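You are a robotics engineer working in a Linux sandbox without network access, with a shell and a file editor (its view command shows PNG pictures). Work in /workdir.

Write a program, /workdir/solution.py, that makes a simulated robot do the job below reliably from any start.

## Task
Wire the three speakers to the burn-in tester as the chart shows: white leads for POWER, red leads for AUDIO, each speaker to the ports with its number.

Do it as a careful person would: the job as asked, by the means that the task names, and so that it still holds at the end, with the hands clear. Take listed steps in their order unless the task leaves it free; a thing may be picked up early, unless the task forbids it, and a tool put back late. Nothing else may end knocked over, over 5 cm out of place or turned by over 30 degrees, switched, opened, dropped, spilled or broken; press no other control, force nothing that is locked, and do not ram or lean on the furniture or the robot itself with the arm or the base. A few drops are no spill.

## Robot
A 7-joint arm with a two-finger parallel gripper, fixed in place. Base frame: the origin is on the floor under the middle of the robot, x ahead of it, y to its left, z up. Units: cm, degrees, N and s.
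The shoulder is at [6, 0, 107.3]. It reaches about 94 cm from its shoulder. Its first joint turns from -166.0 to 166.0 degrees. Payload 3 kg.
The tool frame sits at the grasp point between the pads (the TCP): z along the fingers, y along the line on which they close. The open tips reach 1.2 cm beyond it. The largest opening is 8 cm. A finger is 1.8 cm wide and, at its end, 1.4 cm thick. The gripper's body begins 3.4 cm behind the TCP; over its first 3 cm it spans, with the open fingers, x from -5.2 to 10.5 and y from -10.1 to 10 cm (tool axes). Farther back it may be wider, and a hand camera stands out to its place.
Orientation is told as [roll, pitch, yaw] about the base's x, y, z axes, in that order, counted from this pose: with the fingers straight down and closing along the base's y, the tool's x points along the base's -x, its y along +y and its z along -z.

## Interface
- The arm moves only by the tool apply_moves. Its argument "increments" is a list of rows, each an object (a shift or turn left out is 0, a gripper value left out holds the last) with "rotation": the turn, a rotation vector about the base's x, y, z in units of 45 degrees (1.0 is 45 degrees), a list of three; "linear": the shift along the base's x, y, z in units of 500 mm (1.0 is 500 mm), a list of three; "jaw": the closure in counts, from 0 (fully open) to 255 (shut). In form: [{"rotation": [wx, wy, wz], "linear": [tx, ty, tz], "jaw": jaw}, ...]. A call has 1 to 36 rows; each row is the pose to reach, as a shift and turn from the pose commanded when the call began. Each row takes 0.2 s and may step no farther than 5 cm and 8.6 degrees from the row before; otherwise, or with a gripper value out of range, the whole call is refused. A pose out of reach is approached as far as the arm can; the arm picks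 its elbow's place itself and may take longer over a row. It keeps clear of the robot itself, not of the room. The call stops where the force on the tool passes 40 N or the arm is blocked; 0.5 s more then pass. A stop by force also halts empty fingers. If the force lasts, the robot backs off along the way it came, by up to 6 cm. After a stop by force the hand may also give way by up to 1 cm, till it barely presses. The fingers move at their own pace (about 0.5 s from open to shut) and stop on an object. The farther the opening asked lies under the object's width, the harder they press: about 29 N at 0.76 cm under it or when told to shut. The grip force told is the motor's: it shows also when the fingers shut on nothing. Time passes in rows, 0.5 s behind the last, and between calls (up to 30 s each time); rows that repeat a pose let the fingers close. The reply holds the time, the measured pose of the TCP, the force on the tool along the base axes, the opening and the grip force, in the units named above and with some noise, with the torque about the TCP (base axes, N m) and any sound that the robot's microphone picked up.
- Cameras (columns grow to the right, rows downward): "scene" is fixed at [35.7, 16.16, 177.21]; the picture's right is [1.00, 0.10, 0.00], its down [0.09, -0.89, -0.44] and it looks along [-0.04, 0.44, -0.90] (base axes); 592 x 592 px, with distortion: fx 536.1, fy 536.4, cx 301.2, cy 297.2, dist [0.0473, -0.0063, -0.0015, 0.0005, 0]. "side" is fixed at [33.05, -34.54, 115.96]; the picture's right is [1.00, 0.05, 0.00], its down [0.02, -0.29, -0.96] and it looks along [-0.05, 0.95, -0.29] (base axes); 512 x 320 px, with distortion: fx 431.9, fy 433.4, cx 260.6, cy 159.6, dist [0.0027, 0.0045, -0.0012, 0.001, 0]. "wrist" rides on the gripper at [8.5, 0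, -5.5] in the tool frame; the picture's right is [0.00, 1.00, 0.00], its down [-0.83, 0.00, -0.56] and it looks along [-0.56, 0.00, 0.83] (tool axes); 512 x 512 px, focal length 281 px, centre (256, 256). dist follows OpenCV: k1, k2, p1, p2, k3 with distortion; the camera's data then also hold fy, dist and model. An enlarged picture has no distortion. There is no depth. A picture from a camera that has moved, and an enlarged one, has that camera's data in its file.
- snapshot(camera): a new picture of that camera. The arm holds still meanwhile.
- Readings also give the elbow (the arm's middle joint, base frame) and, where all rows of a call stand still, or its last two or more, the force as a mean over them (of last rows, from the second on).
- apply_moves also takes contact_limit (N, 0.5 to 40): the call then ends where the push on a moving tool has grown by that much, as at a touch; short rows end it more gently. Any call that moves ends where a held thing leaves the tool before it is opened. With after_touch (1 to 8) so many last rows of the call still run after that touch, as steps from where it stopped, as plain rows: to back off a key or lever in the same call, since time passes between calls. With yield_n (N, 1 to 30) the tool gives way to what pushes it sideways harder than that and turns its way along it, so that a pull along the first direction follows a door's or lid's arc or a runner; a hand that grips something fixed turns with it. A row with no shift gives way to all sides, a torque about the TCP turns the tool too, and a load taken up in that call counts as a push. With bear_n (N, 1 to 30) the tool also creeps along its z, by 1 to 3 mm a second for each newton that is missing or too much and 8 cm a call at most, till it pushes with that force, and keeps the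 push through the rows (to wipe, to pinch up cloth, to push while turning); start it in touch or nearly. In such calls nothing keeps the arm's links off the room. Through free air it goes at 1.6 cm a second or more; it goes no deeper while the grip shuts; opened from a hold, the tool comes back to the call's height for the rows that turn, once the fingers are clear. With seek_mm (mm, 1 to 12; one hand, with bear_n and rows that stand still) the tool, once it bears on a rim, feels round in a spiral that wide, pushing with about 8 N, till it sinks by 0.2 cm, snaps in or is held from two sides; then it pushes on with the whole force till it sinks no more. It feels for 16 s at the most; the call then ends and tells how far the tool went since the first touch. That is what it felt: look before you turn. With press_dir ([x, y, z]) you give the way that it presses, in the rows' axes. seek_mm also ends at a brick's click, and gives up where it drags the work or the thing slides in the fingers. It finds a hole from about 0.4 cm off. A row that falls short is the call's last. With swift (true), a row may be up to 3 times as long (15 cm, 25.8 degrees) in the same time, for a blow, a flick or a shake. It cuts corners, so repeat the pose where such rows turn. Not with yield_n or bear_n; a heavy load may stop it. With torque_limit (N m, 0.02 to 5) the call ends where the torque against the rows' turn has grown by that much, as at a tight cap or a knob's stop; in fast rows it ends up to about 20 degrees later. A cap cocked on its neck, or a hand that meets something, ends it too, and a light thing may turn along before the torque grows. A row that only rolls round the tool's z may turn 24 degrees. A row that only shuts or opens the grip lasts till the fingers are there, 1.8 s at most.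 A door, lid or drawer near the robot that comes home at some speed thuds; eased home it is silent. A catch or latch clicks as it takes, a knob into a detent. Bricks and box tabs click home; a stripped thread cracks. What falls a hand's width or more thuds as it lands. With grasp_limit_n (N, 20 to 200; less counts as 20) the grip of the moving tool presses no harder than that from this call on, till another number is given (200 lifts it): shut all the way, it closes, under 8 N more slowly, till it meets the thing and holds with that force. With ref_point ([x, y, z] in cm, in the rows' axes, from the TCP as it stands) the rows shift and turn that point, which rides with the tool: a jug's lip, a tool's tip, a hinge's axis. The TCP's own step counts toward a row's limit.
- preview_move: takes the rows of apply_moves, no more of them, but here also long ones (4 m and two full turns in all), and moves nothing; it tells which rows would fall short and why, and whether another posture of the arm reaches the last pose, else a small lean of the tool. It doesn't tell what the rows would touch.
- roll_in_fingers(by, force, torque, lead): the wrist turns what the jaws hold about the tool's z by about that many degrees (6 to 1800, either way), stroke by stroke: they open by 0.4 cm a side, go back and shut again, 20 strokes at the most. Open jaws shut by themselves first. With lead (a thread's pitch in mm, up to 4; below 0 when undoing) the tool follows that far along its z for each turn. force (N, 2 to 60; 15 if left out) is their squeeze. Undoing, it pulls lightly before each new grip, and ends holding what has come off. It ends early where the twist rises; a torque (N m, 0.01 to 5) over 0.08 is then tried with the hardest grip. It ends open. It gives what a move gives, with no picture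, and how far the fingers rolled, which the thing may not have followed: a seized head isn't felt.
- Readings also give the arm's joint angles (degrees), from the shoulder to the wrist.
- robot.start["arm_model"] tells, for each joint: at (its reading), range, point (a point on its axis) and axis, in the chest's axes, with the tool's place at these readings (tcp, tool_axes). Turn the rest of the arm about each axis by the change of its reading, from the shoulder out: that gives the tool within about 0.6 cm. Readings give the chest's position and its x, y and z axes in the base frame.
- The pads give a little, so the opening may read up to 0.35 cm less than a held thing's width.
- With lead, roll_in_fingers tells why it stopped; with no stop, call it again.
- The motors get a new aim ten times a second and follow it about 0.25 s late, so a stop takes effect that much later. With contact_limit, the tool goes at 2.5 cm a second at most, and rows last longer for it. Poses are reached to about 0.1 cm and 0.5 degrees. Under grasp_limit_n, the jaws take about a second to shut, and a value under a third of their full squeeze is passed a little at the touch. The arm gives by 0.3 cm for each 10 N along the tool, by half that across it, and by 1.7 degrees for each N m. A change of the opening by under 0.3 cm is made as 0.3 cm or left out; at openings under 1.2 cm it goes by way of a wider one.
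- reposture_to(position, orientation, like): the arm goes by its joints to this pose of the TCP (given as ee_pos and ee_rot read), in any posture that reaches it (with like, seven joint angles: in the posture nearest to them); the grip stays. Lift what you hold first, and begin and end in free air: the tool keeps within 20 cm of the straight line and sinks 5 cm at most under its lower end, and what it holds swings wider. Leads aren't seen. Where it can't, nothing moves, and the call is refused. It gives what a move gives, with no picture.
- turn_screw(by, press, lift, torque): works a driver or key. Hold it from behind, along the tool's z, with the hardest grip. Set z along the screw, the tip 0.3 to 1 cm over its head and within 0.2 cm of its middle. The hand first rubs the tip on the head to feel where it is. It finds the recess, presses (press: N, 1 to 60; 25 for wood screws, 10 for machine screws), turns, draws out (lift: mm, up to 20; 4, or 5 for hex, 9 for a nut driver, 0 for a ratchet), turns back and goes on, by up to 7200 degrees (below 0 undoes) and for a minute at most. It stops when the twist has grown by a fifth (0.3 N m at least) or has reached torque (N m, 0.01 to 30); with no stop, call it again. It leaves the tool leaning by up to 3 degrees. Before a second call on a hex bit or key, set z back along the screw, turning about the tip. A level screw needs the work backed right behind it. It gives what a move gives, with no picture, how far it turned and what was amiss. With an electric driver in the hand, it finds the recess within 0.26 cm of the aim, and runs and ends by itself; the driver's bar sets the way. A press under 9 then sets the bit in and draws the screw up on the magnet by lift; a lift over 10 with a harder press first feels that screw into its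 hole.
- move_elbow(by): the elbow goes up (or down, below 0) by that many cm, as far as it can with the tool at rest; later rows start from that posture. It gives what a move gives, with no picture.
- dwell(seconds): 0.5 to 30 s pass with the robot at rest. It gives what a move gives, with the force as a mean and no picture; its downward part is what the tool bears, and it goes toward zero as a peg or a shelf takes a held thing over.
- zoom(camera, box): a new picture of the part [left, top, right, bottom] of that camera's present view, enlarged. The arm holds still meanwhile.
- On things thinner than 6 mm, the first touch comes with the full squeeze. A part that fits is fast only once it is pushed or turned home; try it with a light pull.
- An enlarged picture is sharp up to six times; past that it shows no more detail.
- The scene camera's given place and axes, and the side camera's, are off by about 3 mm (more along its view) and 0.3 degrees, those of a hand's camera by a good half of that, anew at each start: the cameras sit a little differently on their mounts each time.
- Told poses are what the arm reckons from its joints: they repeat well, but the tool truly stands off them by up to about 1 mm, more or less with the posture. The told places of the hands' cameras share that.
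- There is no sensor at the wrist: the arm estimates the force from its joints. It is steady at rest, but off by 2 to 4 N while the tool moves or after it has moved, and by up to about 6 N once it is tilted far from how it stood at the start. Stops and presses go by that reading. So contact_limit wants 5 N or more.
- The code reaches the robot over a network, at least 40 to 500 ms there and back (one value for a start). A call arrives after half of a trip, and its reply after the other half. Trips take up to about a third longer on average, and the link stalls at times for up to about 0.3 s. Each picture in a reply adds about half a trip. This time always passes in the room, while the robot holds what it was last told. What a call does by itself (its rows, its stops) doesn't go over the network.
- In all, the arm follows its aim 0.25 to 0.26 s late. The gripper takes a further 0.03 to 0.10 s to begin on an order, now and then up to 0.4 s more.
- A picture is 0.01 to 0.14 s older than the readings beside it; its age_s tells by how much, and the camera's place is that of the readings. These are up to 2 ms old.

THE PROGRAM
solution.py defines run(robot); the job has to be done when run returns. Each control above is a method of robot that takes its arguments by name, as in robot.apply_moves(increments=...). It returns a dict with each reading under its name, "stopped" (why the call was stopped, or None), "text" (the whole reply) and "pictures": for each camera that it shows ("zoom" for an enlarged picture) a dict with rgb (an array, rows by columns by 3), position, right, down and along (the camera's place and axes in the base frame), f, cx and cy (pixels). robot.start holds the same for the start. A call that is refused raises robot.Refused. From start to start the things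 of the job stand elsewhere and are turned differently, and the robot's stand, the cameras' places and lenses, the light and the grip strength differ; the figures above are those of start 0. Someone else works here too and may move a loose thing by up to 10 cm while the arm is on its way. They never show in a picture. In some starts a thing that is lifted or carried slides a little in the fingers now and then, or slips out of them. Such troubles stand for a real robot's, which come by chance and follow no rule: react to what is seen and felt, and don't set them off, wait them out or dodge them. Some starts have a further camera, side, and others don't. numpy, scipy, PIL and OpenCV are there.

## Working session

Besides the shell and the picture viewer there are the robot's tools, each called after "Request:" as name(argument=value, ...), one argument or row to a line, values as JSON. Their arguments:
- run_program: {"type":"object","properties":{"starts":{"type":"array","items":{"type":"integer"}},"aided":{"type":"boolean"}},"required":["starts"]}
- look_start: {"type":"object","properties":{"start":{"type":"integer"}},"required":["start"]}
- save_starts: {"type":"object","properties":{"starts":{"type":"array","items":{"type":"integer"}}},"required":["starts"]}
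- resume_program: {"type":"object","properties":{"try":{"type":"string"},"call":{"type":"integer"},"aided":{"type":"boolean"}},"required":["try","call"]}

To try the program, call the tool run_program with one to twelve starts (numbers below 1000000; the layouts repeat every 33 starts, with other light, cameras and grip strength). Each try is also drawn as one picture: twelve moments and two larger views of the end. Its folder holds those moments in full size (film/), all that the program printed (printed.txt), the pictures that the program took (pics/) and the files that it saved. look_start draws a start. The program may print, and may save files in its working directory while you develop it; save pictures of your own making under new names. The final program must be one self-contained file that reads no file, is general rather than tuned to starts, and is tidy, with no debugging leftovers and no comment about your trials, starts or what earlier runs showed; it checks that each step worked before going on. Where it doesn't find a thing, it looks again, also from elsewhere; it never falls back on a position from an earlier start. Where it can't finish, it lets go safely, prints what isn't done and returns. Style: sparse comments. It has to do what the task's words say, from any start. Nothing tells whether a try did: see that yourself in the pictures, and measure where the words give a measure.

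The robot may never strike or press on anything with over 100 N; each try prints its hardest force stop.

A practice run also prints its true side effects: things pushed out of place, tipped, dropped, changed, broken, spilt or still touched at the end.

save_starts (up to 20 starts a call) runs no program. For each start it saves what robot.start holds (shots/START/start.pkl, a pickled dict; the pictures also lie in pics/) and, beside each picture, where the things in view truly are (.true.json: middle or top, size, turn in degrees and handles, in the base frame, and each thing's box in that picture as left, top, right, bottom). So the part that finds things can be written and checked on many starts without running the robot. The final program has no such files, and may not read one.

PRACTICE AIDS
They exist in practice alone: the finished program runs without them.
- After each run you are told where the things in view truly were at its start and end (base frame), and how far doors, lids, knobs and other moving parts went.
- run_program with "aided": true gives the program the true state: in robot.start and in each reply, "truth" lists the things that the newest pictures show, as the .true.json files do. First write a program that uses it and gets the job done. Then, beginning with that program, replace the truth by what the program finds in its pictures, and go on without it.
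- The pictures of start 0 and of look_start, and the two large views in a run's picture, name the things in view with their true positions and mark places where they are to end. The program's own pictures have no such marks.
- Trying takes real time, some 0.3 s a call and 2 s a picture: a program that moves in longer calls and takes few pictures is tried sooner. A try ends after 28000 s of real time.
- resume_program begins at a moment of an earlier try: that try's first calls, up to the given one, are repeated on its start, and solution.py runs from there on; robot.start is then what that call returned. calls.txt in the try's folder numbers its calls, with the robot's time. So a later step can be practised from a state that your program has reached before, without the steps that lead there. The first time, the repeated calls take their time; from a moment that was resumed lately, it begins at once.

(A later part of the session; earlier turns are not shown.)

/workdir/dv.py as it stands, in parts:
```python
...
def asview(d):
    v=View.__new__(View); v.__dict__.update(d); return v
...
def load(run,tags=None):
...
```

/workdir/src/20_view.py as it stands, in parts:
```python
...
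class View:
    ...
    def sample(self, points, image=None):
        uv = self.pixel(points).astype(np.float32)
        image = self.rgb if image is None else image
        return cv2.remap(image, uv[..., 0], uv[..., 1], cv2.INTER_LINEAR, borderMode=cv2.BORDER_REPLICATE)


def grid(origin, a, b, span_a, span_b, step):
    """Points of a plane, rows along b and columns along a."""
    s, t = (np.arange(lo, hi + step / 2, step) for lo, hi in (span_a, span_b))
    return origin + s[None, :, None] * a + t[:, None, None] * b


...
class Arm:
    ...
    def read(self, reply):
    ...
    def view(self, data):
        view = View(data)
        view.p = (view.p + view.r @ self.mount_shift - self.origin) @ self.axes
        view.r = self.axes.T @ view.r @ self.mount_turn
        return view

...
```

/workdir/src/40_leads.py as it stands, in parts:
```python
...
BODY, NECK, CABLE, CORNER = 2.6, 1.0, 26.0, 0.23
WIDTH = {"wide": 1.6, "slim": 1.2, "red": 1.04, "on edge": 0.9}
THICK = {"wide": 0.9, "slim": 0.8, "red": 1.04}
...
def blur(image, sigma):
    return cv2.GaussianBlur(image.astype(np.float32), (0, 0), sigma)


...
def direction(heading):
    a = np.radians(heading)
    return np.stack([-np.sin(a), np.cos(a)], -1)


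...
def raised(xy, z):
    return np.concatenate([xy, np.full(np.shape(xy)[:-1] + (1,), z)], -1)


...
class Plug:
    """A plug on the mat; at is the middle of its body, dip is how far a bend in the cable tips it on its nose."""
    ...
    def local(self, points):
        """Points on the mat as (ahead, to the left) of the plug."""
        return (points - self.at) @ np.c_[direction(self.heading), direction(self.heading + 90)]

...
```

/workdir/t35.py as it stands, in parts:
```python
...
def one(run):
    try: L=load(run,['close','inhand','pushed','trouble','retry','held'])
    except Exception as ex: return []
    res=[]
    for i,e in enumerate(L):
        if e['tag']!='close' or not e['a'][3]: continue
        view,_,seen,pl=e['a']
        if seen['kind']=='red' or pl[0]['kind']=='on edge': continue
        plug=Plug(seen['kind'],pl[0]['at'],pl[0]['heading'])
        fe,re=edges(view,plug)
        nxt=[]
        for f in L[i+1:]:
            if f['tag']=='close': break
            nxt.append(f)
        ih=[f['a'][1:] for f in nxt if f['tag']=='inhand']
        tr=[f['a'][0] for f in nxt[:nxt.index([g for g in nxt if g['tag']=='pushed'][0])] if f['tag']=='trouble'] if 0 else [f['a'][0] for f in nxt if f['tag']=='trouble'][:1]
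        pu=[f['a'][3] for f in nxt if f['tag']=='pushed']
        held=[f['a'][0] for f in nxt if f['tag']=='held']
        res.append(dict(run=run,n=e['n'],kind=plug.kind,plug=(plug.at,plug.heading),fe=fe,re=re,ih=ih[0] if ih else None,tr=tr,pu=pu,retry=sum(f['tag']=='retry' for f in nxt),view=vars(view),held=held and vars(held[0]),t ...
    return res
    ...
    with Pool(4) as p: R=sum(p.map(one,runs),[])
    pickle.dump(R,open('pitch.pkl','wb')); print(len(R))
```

View /workdir/v/a.png

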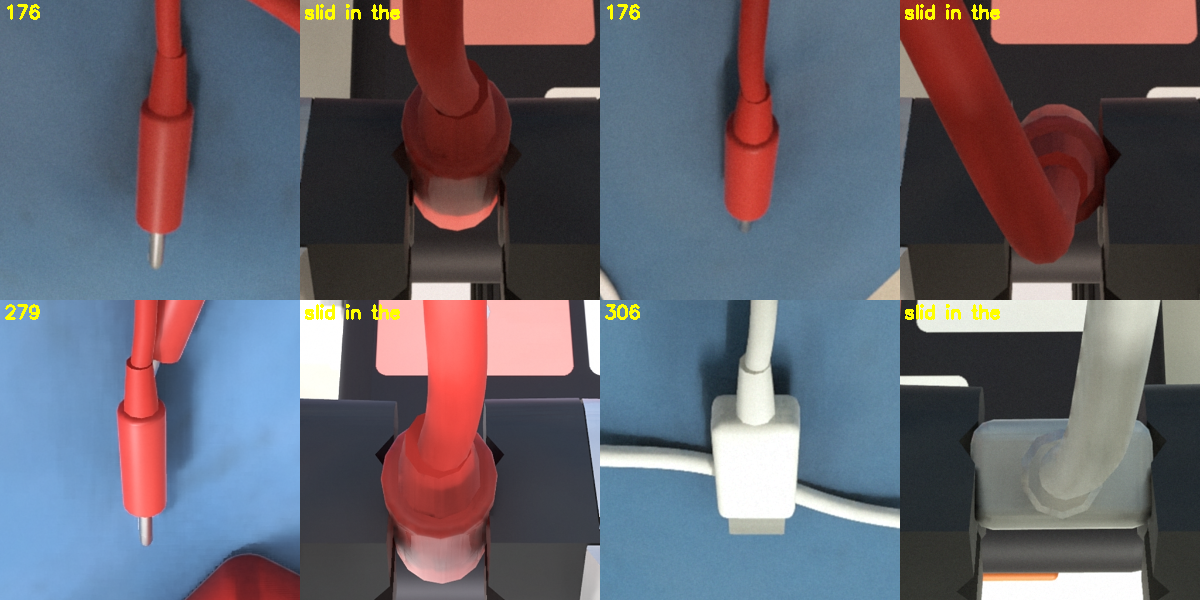

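```bash
cd /workdir && sed -e "s/seen\['kind'\]=='red' or pl\[0\]\['kind'\]=='on edge'/seen['kind']!='red'/" -e "s/pitch.pkl/pitchr.pkl/" -e "s/held=held and vars(held\[0\]),//" t35.py > t35r.py && python3 t35r.py && cat > t43.py <<'E'
from dv import *
R=pickle.load(open('pitchr.pkl','rb'))
def body_ends(view, plug):
    ahead, left = (np.r_[direction(plug.heading + a), 0] for a in (0, 90))
    half = WIDTH[plug.kind] / 2
    rgb = view.sample(grid(raised(plug.at, 0), left, ahead, (-half - 0.4, half + 0.4), (-2.4, 3.6), 0.02)) + 1.0
    warmth = blur(rgb[..., 0] / (rgb[..., 0]+rgb[..., 2]), 1)
    mat, body = np.percentile(warmth[:, [0, -1]], 30), np.median(warmth[120:170, 30:-30])
    narrow = np.nonzero((warmth > (mat + body) / 2).sum(1) * 0.02 < 2 * half - 0.18)[0] * 0.02 - 2.4
    return narrow[narrow < 0.4].max(initial=-2.4), narrow[narrow > 0.4].min(initial=3.6)
def lie(view,plug,fe,C):
    eye,h=plug.local(view.p[:2])[0],view.p[2]; T=THICK[plug.kind]-0.03
    rear,front=body_ends(view,plug)
    fb=eye+(BODY/2+fe-eye)*h/(h-T)
    th=np.radians(np.arange(-15,45.,0.25))
    s=eye+(fb-eye)*(1-(T*np.cos(th))/h)-T*np.sin(th)
    miss=eye+(rear-C-eye)*(1-(BODY*np.sin(th))/h)-(s-BODY*np.cos(th))
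    i=np.abs(miss).argmin(); return np.degrees(th[i]),front-fb
C=float(sys.argv[1])
for r in R:
    v=asview(r['view']); p=Plug(r['kind'],*r['plug']); r['th'],r['df']=lie(v,p,r['fe'],C)
S=[r for r in R if r['ih']]
print(len(S),'th',np.percentile([r['th'] for r in S],[0,1,5,25,50,75,90,95,99,100]),'df',np.percentile([r['df'] for r in S],[0,1,5,10,25,50,75,90,95,99,100]))
for r in sorted(R,key=lambda r:-r['th'])[:16]: print(r['run'][5:],r['n'],round(r['th'],1),round(r['df'],2),r['ih'] and round(float(r['ih'][0]),2),r['pu'],r['retry'],[t[4:24] for t in r['tr']])
print('bad')
for r in R:
    if r['retry']>1 or any('slid' in t or 'shifted' in t or 'snap' in t for t in r['tr']): print(r['run'][5:],r['n'],round(r['th'],1),round(r['df'],2),r['ih'] and round(float(r['ih'][0]),2),r['pu'],r['retry'],[t[4:24] for t in r['tr']])
E
python3 t43.py 0.3
```

```text
515
498 th [-15.   -13.27 -11.25 -10.25  -4.    -1.25   1.     3.    14.5   18.  ] df [-0.27 -0.26 -0.25 -0.24 -0.23 -0.2  -0.17 -0.16 -0.16 -0.15  0.02]
050_start246 1152 20.0 -0.25 None [] 0 ['fingers did not clos']
050_start246 434 19.0 -0.27 None [] 0 ['plug has shifted in ']
050_start246 1158 19.0 -0.26 None [] 0 ['plug has shifted in ']
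050_start246 933 18.0 -0.26 0.32 ['blocked'] 7 ['plug did not snap in']
050_start246 445 17.8 -0.27 None [] 0 ['plug has shifted in ']
050_start246 1012 17.8 -0.25 0.31 ['blocked'] 7 ['plug did not snap in']
050_start246 856 17.0 -0.27 0.26 ['blocked'] 7 ['plug did not snap in']
050_start246 456 15.2 -0.27 0.23 ['blocked'] 7 ['plug did not snap in']
050_start246 717 14.5 -0.25 0.13 ['lost'] 1 ['plug did not snap in']
050_start246 801 14.5 -0.25 0.01 ['lost'] 1 ['plug did not snap in']
050_start246 523 14.0 -0.26 0.02 ['lost'] 0 ['plug did not snap in']
050_start246 1081 14.0 -0.26 0.06 ['lost'] 1 ['plug did not snap in']
050_start246 1166 13.2 -0.24 0.05 ['lost'] 1 ['plug did not snap in']
058_start176 226 13.2 -0.29 None [] 0 ['plug has slid in the']
050_start240 231 12.8 -0.27 0.13 ['home'] 0 []
050_start242 119 12.2 -0.24 None [] 0 ['plug has shifted in ']
bad
034_start185 149 -3.7 -0.23 None [] 0 ['plug has shifted in ']
050_start242 106 8.8 -0.26 None [] 0 ['plug has shifted in ']
050_start242 119 12.2 -0.24 None [] 0 ['plug has shifted in ']
050_start246 434 19.0 -0.27 None [] 0 ['plug has shifted in ']
050_start246 445 17.8 -0.27 None [] 0 ['plug has shifted in ']
050_start246 456 15.2 -0.27 0.23 ['blocked'] 7 ['plug did not snap in']
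050_start246 523 14.0 -0.26 0.02 ['lost'] 0 ['plug did not snap in']
050_start246 717 14.5 -0.25 0.13 ['lost'] 1 ['plug did not snap in']
050_start246 801 14.5 -0.25 0.01 ['lost'] 1 ['plug did not snap in']
050_start246 856 17.0 -0.27 0.26 ['blocked'] 7 ['plug did not snap in']
050_start246 933 18.0 -0.26 0.32 ['blocked'] 7 ['plug did not snap in']
050_start246 1012 17.8 -0.25 0.31 ['blocked'] 7 ['plug did not snap in']
050_start246 1081 14.0 -0.26 0.06 ['lost'] 1 ['plug did not snap in']
050_start246 1158 19.0 -0.26 None [] 0 ['plug has shifted in ']
050_start246 1166 13.2 -0.24 0.05 ['lost'] 1 ['plug did not snap in']
052_start254 86 -2.2 -0.23 0.06 ['part way'] 0 ['plug did not snap in']
058_start176 214 -15.0 -0.19 None [] 0 ['plug has slid in the']
058_start176 226 13.2 -0.29 None [] 0 ['plug has slid in the']
058_start279 335 -11.0 -0.18 None [] 0 ['plug has slid in the']
```

```bash
cd /workdir && cat > t44.py <<'E'
from dv import *
exec(open('t43.py').read().split('def lie')[0])
R+=pickle.load(open('pitch.pkl','rb'))
for r in R:
    v=asview(r['view']); p=Plug(r['kind'],*r['plug']); eye,h=p.local(v.p[:2])[0],v.p[2]; T=THICK[p.kind]-0.03
    rear,front=body_ends(v,p); fb=eye+(BODY/2+r['fe']-eye)*h/(h-T)
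    if p.kind!='red': fb=min(fb,front)
    r['side']='t' if h<13 else 's'; r['x']=(eye,h,T,rear,fb); r['ex']=BODY-((eye+(fb-eye)*(1-T/h))-rear); r['df']=front-fb
for k in('red','wide','slim'):
  for s in 'ts':
    S=[r for r in R if r['kind']==k and r['side']==s and r['ih']]
    if S: print(k,s,len(S),np.median([r['x'][:2] for r in S],0),'short by',np.percentile([r['ex'] for r in S],[0,1,5,25,50,75,90,95,99,100]),'df',np.percentile([r['df'] for r in S],[1,10,50,90]))
E
python3 t44.py
```

```text
red t 244 [-11.7   12.25] short by [0.2  0.22 0.24 0.24 0.28 0.3  0.34 0.38 0.49 0.68] df [-0.26 -0.25 -0.23 -0.21]
red s 254 [-10.78  14.37] short by [0.16 0.18 0.2  0.2  0.22 0.24 0.26 0.26 0.65 0.72] df [-0.26 -0.19 -0.17 -0.16]
wide t 219 [-11.46  12.24] short by [-0.66 -0.23  0.12  0.16  0.2   0.22  0.26  0.32  0.36  0.46] df [0.   0.   0.02 0.69]
slim s 219 [-10.69  14.34] short by [-0.3   0.05  0.12  0.13  0.14  0.16  0.17  0.18  0.3   0.44] df [0.   0.   0.02 0.05]
```

```bash
cd /workdir && ls && wc -l src/*.py && cat src/40_leads.py
```

```text
base.py
build.sh
cross.pkl
dbg.py
dev.py
dv.py
e1.py
e10.py
e11.py
e12.py
e13.py
e14.py
e15.py
e16.py
e2.py
e20.py
e21.py
e22.py
e23.py
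e24.py
e25.py
e3.py
e4.py
e5.py
e6.py
e7.py
e8.py
e9.py
ed.py
exp.py
final.py
frames.pkl
keep_015.py
keep_final1.py
kin.py
lay.py
lg.py
lg.sh
lgs.sh
m1.py
m2.py
m3.py
m4.py
mkres.py
mkres2.py
mont.py
ov.py
p1.py
p2.py
p3.py
p4.py
p5.py
pf.sh
pics
pitch.pkl
pitch2.pkl
pitchr.pkl
pp.py
pq.py
red.pkl
res.py
res301.py
runs
shots
solution.py
src
start0
sv.py
sv2.py
sv3.py
t1.py
t10.py
t11.py
t12.py
t13.py
t14.py
t15.py
t16.py
t17.py
t18.py
t19.py
t2.py
t20.py
t21.py
t22.py
t23.py
t24.py
t25.py
t26.py
t27.py
t28.py
t29.py
t3.py
t30.py
t31.py
t32.py
t33.py
t34.py
t35.py
t35r.py
t36.py
t37.py
t38.py
t39.py
t4.py
t40.py
t41.py
t42.py
t43.py
t44.py
t5.py
t6.py
t7.py
t8.py
t9.py
v
w32.pkl
x1.py
x2.py
x3.py
x4.py
x5.py
x6.py
x7.py
  132 src/10_arm.py
  233 src/20_view.py
   77 src/30_tester.py
  351 src/40_leads.py
  366 src/50_plan.py
  555 src/60_work.py
 1714 total


# ---------------------------------------------------------------- seeing the leads

BODY, NECK, CABLE, CORNER = 2.6, 1.0, 26.0, 0.23
WIDTH = {"wide": 1.6, "slim": 1.2, "red": 1.04, "on edge": 0.9}
THICK = {"wide": 0.9, "slim": 0.8, "red": 1.04}
TIP = {"wide": 0.9, "slim": 0.65, "red": 1.4, "on edge": 0.8}
COLOUR = {"wide": "white", "slim": "white", "red": "red", "on edge": "white"}
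GRIPPED = {"wide": 1.52, "slim": 1.15, "red": 0.87}


def blur(image, sigma):
    return cv2.GaussianBlur(image.astype(np.float32), (0, 0), sigma)


def ramp(value, zero, one):
    return np.clip((value - zero) / (one - zero), 0, 1).astype(np.float32)


def disc(radius):
    return cv2.getStructuringElement(cv2.MORPH_ELLIPSE, (2 * int(radius) + 1,) * 2)


def direction(heading):
    a = np.radians(heading)
    return np.stack([-np.sin(a), np.cos(a)], -1)


def heading_of(d):
    return np.degrees(np.arctan2(-d[..., 0], d[..., 1]))


def placed(at, heading, local):
    """Points given as (ahead, to the left) of poses on the mat."""
    d = direction(heading)[..., None, :]
    return np.asarray(at)[..., None, :] + local[:, :1] * d + local[:, 1:] * d[..., ::-1] * vec(-1, 1)


def raised(xy, z):
    return np.concatenate([xy, np.full(np.shape(xy)[:-1] + (1,), z)], -1)


def resample(line, step):
    along = np.r_[0, np.cumsum(np.linalg.norm(np.diff(line, axis=0), axis=1))]
    marks = np.arange(0, along[-1], step)
    return np.c_[np.interp(marks, along, line[:, 0]), np.interp(marks, along, line[:, 1])]


def patch(along, across):
    return np.array(list(itertools.product(along, across)), float)


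class Plug:
    """A plug on the mat; at is the middle of its body, dip is how far a bend in the cable tips it on its nose."""

    def __init__(self, kind, at, heading, score=0.0, dip=0.0):
        self.kind, self.at, self.heading, self.score, self.dip = kind, np.asarray(at, float), float(wrap(heading)), score, dip

    def point(self, forward):
        return self.at + forward * direction(self.heading)

    def local(self, points):
        """Points on the mat as (ahead, to the left) of the plug."""
        return (points - self.at) @ np.c_[direction(self.heading), direction(self.heading + 90)]

    def same_as(self, other, distance, angle):
        return np.linalg.norm(self.at - other.at) < distance and abs(wrap(self.heading - other.heading)) < angle


class Map:
    """Pictures from one place, laid out on the mat, with how white and how red each spot is."""

    def __init__(self, views, span_x, span_y, step, mat_edge=None, level=0.45):
        self.corner, self.step, self.eye, self.level = vec(span_x[0], span_y[0]), step, views[0].p, level
        points = grid(level * Z, X, Y, span_x, span_y, step)
        self.x, self.y = points[..., 0], points[..., 1]
        self.rgb, mat = np.zeros(points.shape, np.float32), np.ones(points.shape, np.float32)
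        self.seen = np.zeros(self.x.shape, bool)
        for view in views:
            rgb, inside = view.sample(points).astype(np.float32), view.shows(points, 1)
            self.rgb[inside], mat[inside] = rgb[inside], self.mat_colour(rgb, inside)[inside]
            self.seen |= inside
        r, g, b = blur(self.rgb, 0.04 / step).transpose(2, 0, 1) + 1
        self.bare = (r / b < 1.3 * mat[..., 0] / mat[..., 2]) & self.seen
        self.mat_edge = self.find_edges() if mat_edge is None else mat_edge
        self.shade = {"white": (g / mat[..., 1] - 1) / (np.minimum(2.0, 250 / mat[..., 1]) - 1), "red": (r - g) / mat[..., 1]}
        self.shade["white"] *= ramp(r / b, 0.6, 0.8)
        rim = self.y[:, 0] < self.mat_edge[1] + 0.1
        if rim.any():  # the bench's pale edge, where white shows only faintly
            bench = rim & (self.y[:, 0] > self.mat_edge[1] - 1.6)
            usual = ndimage.median_filter(np.median(b[bench], axis=0) if bench.any() else b[0], int(7 / step), mode="mirror")
            self.shade["white"][rim] = (b[rim] - usual) / np.maximum(np.minimum(0.3 * usual, 252 - usual), 12)
        self.ink = {"white": ramp(self.shade["white"], 0.2, 0.7), "red": ramp((r - g) / (r + g), 0.12, 0.4)}
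        away = (abs(self.x) < 17.2) & (self.y > 0)
        if self.eye[2] > 25:
            outline = cv2.convexHull(self.cell(self.seen_at(TESTER_OUTLINE)).astype(np.int32))
            away |= cv2.fillConvexPoly(np.zeros(self.x.shape, np.uint8), outline, 1) > 0
        away |= ~self.seen | (self.x < self.mat_edge[0] + 0.15) | (self.y < self.mat_edge[1] - 1.9)
        solid = ~self.bare & ~away & (self.y > self.mat_edge[1])
        self.solid = cv2.morphologyEx(solid.astype(np.uint8), cv2.MORPH_OPEN, disc(2.0 / step))
        away |= cv2.dilate(self.solid, np.ones((int(0.9 / step),) * 2, np.uint8)) > 0
        for colour in self.ink:
            self.ink[colour][away] = 0
            self.shade[colour] = np.where(away, 0, np.maximum(self.shade[colour], 0)).astype(np.float32)
        self.hidden = away.astype(np.float32)
        self.leads = np.maximum(self.ink["white"], self.ink["red"])

    def mat_colour(self, rgb, inside):
        """The colour of the bare mat about each spot."""
        blue = (inside & (rgb[..., 2] > 1.4 * rgb[..., 0]) & (rgb[..., 2] > 50)).astype(np.float32)
        size = np.maximum((vec(*blue.shape[::-1]) * self.step * 2).astype(int), 2)
        weight, total = (blur(cv2.resize(a, size, interpolation=cv2.INTER_AREA), 4) for a in (blue, rgb * blue[..., None]))
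        mean = (rgb * blue[..., None]).sum((0, 1)) / max(blue.sum(), 1) + 1
        return cv2.resize(((total + 1e-3 * mean) / (weight[..., None] + 1e-3)).astype(np.float32), blue.shape[::-1])

    def find_edges(self):
        rows = self.bare[:, (self.x[0] > -30) & (self.x[0] < 40)].mean(1) > 0.3
        cols = self.bare[(self.y[:, 0] > -20) & (self.y[:, 0] < 0)].mean(0) > 0.3
        return vec(self.x[0, cols.argmax()], self.y[rows.argmax(), 0])

    def seen_at(self, points):
        """Where points in space show in the map."""
        return (self.eye + (points - self.eye) * (self.eye[2] - self.level) / (self.eye[2] - points[..., 2:]))[..., :2]

    def cell(self, xy):
        return (xy - self.corner) / self.step

    def read(self, image, xy):
        c = self.cell(xy)
        return ndimage.map_coordinates(image, [c[..., 1], c[..., 0]], order=1, mode="constant")

    def plug_score(self, kind, at, heading):
        ink, half, tip = self.ink[COLOUR[kind]], WIDTH[kind] / 2, BODY / 2 + TIP[kind]

        def mean(along, across):
            return self.read(ink, placed(at, heading, patch(along, across))).mean(-1)
        length = np.linspace(-1.05, 1.05, 5)
        flanks = np.stack([mean(length, [s * (half + 0.3)]) for s in (1, -1)])
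        shoulders = np.stack([mean([-2.0, -2.4], [s * max(half - 0.1, 0.55)]) for s in (1, -1)])
        beyond = mean([1.75, 2.2] if kind == "red" else [tip + 0.35, tip + 0.8], [-0.25, 0, 0.25])
        return (mean(length, [0.14 - half, half - 0.14]) + 0.5 * mean(length, [0]) + 0.5 * mean([-1.7, -2.1, -2.5, -2.9], [0]) - 1
                - 0.3 * flanks.min(0) - 0.2 * flanks.mean(0) - 0.2 * shoulders.min(0) - 0.1 * shoulders.mean(0) - 0.35 * beyond
                - 0.12 * (kind == "on edge"))

    def polish(self, kind, at, heading):
        moves = np.array(list(itertools.product((0, -1, 1), repeat=3)))
        for size in (0.2, 0.2, 0.1, 0.1, 0.05):
            ats, headings = at + size * moves[:, :2], heading + 25 * size * moves[:, 2]
            scores = self.plug_score(kind, ats, headings)
            near = np.exp((scores - scores.max()) / 0.02)
            at, heading = near @ ats / near.sum(), near @ headings / near.sum()
        return Plug(kind, at, heading, float(self.plug_score(kind, at[None], vec(heading))[0]))

    def plugs(self, kinds):
        """The plugs of these kinds, all of one colour, the clearest first."""
        every = max(1, int(round(0.24 / self.step)))
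        thick = blur(self.ink[COLOUR[kinds[0]]], 0.3 / self.step)[::every, ::every] > 0.66
        ats = np.c_[self.x[::every, ::every][thick], self.y[::every, ::every][thick]]
        headings, found = np.arange(0, 360, 12.0), []
        for kind in kinds if len(ats) else ():
            scores = self.plug_score(kind, ats[:, None], headings[None])
            for _ in range(14):
                i, j = np.unravel_index(scores.argmax(), scores.shape)
                if scores[i, j] < 0.35:
                    break
                found.append(self.polish(kind, ats[i], headings[j]))
                scores[np.linalg.norm(ats - ats[i], axis=1) < 0.9] = 0
        kept = []
        for plug in sorted(found, key=lambda p: -p.score):
            axis = placed(plug.at, plug.heading, patch([-1, 0, 1], [0]))
            taken = [cKDTree(placed(k.at, k.heading, patch(np.linspace(-1.5, 1.3, 8), [0]))) for k in kept]
            if plug.score > 0.5 and all(body.query(axis)[0].min() > 0.7 for body in taken):
                kept.append(plug)
        return kept

    def breadth(self, plug):
        across = np.arange(-1.1, 1.11, 0.05)
        cuts = self.read(self.shade["white"], placed(plug.at, plug.heading, patch(np.linspace(-0.8, 0.8, 7), across)))
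        cuts = cuts.reshape(7, -1)
        return float(np.median(ramp(cuts / max(np.percentile(cuts, 75), 0.1), 0.6, 0.9).sum(1)) * 0.05)

    def trace(self, colour, start, heading, ends):
        """Follows a cable for its whole length; gives its best course and the best one to each of the plugs."""
        pace, bends = 0.5, vec(0, -6, 6, -13, 13, -22, 22, -34, 34)
        cover = np.maximum(self.ink[colour], np.maximum(0.75 * self.leads, 0.7 * self.hidden))
        fan = patch([0], [-0.3, -0.15, 0, 0.15, 0.3])
        at = np.repeat(placed(start, heading, fan), 5, 0)
        way = heading + np.tile(vec(-24, -12, 0, 12, 24), 5)
        cost, history, arrivals = np.zeros(25), [(at, None)], {}

        def course(n, i):
            points = []
            for places, parents in history[n::-1]:
                points.append(places[i])
                i = i if parents is None else parents[i]
            return np.array(points[::-1])
        for n in range(1, int((CABLE + 3.5) / pace)):
            parent = np.repeat(np.arange(len(at)), len(bends))
            bend = np.tile(bends, len(at))
            way = way[parent] + bend
            at = at[parent] + pace * direction(way)
            middle, left, right = self.read(self.shade[colour], placed(at, way, patch([0], [0, 0.26, -0.26]))).T
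            ridge = ramp((middle - np.maximum(left, right)) / np.maximum(middle, 0.3), -0.15, 0.25)
            gap = 1 - self.read(cover, placed(at, way, patch([-0.25, 0], [0]))).mean(1)
            cost = cost[parent] + 2.5 * gap + 0.25 * (1 - ridge) + (bend / 20) ** 2
            order = np.argsort(cost)
            order = order[cost[order] < cost[order[0]] + 12]
            key = np.round(np.c_[at / 0.18, way % 360 / 11]).astype(np.int64)[order] @ [10 ** 6, 10 ** 2, 1]
            keep = order[np.sort(np.unique(key, return_index=True)[1])[:400]]
            at, way, cost = at[keep], way[keep], cost[keep]
            history.append((at, parent[keep]))
            if n == int(CABLE / pace):
                loose_end = course(n, 0)
            for j, plug in enumerate(ends if n * pace > CABLE - 3.5 else ()):
                forward, aside = (vec(-BODY / 2 - NECK, 0) - plug.local(at)).T
                length = n * pace + forward
                total = (cost * CABLE / (n * pace) + (np.maximum(abs(length - CABLE) - 0.6, 0) / 0.6) ** 2 + (aside / 0.3) ** 2
                         + (wrap(way - plug.heading) / 35) ** 2 + 99 * (abs(forward) > 0.3))
                i = total.argmin()
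                if total[i] < min(30, arrivals.get(j, (30,))[0]):
                    arrivals[j] = total[i], course(n, i), length[i]
        return loose_end, arrivals


def front_edge(view, plug):
    """How far the front of a plug's body lies ahead of where it was thought to be."""
    ahead, left = (np.r_[direction(plug.heading + a), 0] for a in (0, 90))
    top = np.r_[plug.point(BODY / 2), THICK[plug.kind] - 0.03]
    strip = view.sample(grid(top, left, ahead, (-0.16, 0.16), (-1.0, 1.0), 0.02)).mean(1)
    tone = strip[:, 0] - strip[:, 1] if plug.kind == "red" else strip.sum(1)
    drop = -ndimage.gaussian_filter1d(tone, 1.5, order=1)
    first = np.argmax(drop > 0.4 * drop.max())
    return (first + drop[first:first + 6].argmax()) * 0.02 - 1.0


def body_ends(view, plug):
    """Where the outline of a white plug narrows to its neck and to its tip, as seen against the mat."""
    ahead, left = (np.r_[direction(plug.heading + a), 0] for a in (0, 90))
    half = WIDTH[plug.kind] / 2
    rgb = view.sample(grid(raised(plug.at, 0), left, ahead, (-half - 0.4, half + 0.4), (-2.4, 3.6), 0.02)) + 1.0
    warmth = blur(rgb[..., 0] / rgb[..., 2], 1)
    mat, body = np.percentile(warmth[:, [0, -1]], 30), np.median(warmth[120:170, 30:-30])
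    narrow = np.nonzero((warmth > (mat + body) / 2).sum(1) * 0.02 < 2 * half - 0.18)[0] * 0.02 - 2.4
    return narrow[narrow < 0.4].max(initial=-2.4), narrow[narrow > 0.4].min(initial=3.6)


def refined(view, plug):
    """The plug with its exact place along its heading, and its dip, which shortens its outline."""
    nose, dip = BODY / 2 + front_edge(view, plug), 0.0
    if plug.kind != "red":
        eye, height, top = plug.local(view.p[:2])[0], view.p[2], THICK[plug.kind] - 0.03
        rear, front = body_ends(view, plug)
        front = min(front, eye + (nose - eye) * height / (height - top))  # a bright tip can pass for the body
        dips = np.radians(np.r_[0, 3:21])
        noses = eye + (front - eye) * (1 - top * np.cos(dips) / height) - top * np.sin(dips)
        tails = eye + (rear - CORNER - eye) * (1 - BODY * np.sin(dips) / height)
        best = np.abs(noses - tails - BODY * np.cos(dips)).argmin()
        nose, dip = noses[best], np.degrees(dips[best])
    return Plug(plug.kind, plug.point(nose - BODY / 2 + 0.05), plug.heading, dip=dip)


class End:
    """A free plug with its cable; the other end is in this port of the tester, or is the mate lying on the mat."""

    def __init__(self, colour, plug, cable, port=None, mate=None, margin=0.0):
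        self.colour, self.plug, self.port, self.mate = colour, plug, port, mate
        self.line = np.array(([plug.at] if plug else []) + list(cable) + ([mate.at] if mate else []))
        self.margin, self.sure = margin, margin > 4
        self.loose = self.sure and port is None
        self.over = []  # the leads that cross this one, and how surely they lie on top

    def same_lead(self, other):
        return other is self or self.mate is not None and other.plug is self.mate

    def burden(self):
        """What speaks against lifting this lead: loose ones on top of it would be carried off."""
        return sum(surely * (3 if other.port is not None else 14) for other, surely in self.over)


def crossings(a, b):
    a = resample(a, 0.1)
    apart = cKDTree(resample(b, 0.1)).query(a)[0]
    labels, count = ndimage.label(apart < 0.4)
    closest = [i for i, in ndimage.minimum_position(apart, labels, range(1, count + 1))] if count else []
    return [a[i] for i in closest if apart[i] < 0.1]


def dimming(view, end, other, at):
    """How much darker a cable is right beside another one, as it is where it passes under that one."""
    line = resample(end.line, 0.04)
    across = direction(heading_of(np.gradient(ndimage.gaussian_filter1d(line, 4, axis=0, mode="nearest"), axis=0)) + 90)
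    apart = np.where(np.linalg.norm(line - at, axis=1) < 3, cKDTree(resample(other.line, 0.04)).query(line)[0], 9)
    cuts = raised(line[:, None] + across[:, None] * np.linspace(-0.08, 0.08, 5)[:, None], 0.45)
    tone = view.sample(cuts)[..., 0 if end.colour == "red" else 2].max(1) + 1.0
    beside = tone[(apart > 0.15) & (apart < 0.45)]
    return 1 - np.percentile(beside, 25) / np.percentile(tone[apart < 1.2], 75) if len(beside) else 0.0


def find_ends(survey, colour, ports, loose, plugged, last_seen):
    """Pairs the plugs of one colour with the ports in use, and so many loose leads' plugs with each other."""
    seated = cKDTree(np.array([survey.seen_at(port - d * Y) for port in plugged for d in np.arange(0, 3, 0.3)] + [(99, 99)]))
    plugs = [plug for plug in survey.plugs(["wide", "slim", "on edge"] if colour == "white" else ["red"])
             if seated.query(plug.at)[0] > 0.9][:len(ports) + 2 * loose + 2]
    slimness = [ramp(survey.breadth(p), 1.55, 1.2) if colour == "white" else 0.0 for p in plugs]
    roots = [(survey.seen_at(TESTER_PORTS[i][1] - (BODY + NECK) * Y), 180.0) for i in ports]
    roots += [(p.point(-BODY / 2 - NECK), p.heading + 180) for p in plugs]
    traces = [survey.trace(colour, at, heading, plugs) for at, heading in roots]
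    first = len(ports)

    def link(a, b):
        tries = [traces[a][1].get(b - first)] + [traces[b][1].get(a - first)] * (a >= first)
        cost = min([t[0] for t in tries if t], default=99)
        if colour == "white":
            cost += 4 * (1 - (slimness[b - first] if a < first else abs(slimness[a - first] - slimness[b - first])))
        before = last_seen.get(ports[a]) if a < first else None
        if before and before.same_as(plugs[b - first], 0.8, 12):
            cost = min(cost, 20) - 6
        return cost

    def pairings(rest, spare):
        if not rest:
            yield 0.0, {}
            return
        a = rest[0]
        for cost, pairs in pairings(rest[1:], spare):
            yield cost + (20 if a < first else 3 + 10 * ramp(plugs[a - first].score, 0.5, 0.9)), pairs
        for b in rest[1:]:
            if b >= first and (a < first or spare) and link(a, b) < 30:
                for cost, pairs in pairings([n for n in rest[1:] if n != b], spare - (a >= first)):
                    yield cost + link(a, b), {a: b, b: a, **pairs}
    ranked = sorted(pairings(list(range(len(roots))), loose), key=lambda t: t[0])
    best, pairs = ranked[0]
    ends = []
    for a, plug in enumerate(plugs, first):
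        b = pairs.get(a)
        rivals = [cost for cost, other in ranked if min(other.get(a, first), first) != min(pairs.get(a, first), first)]
        margin = min(rivals + [best + 30]) - best
        if b is None:
            if plug.score > 0.8:
                plug.kind = plug.kind if colour == "red" else "slim" if slimness[a - first] > 0.5 else "wide"
                ends.append(End(colour, plug, traces[a][0], margin=margin * (loose > 0 and all(p in pairs for p in range(first)))))
            continue
        if a - first in traces[b][1]:
            cable = traces[b][1][a - first][1][::-1]
        else:
            cable = traces[a][0] if b < first else traces[a][1][b - first][1]
        if colour == "white":
            plug.kind = "slim" if b < first or survey.breadth(plug) < survey.breadth(plugs[b - first]) else "wide"
        ends.append(End(colour, plug, cable, ports[b] if b < first else None, None if b < first else plugs[b - first], margin))
    return ends + [End(colour, None, traces[a][0][::-1], ports[a]) for a in range(first) if a not in pairs]
```

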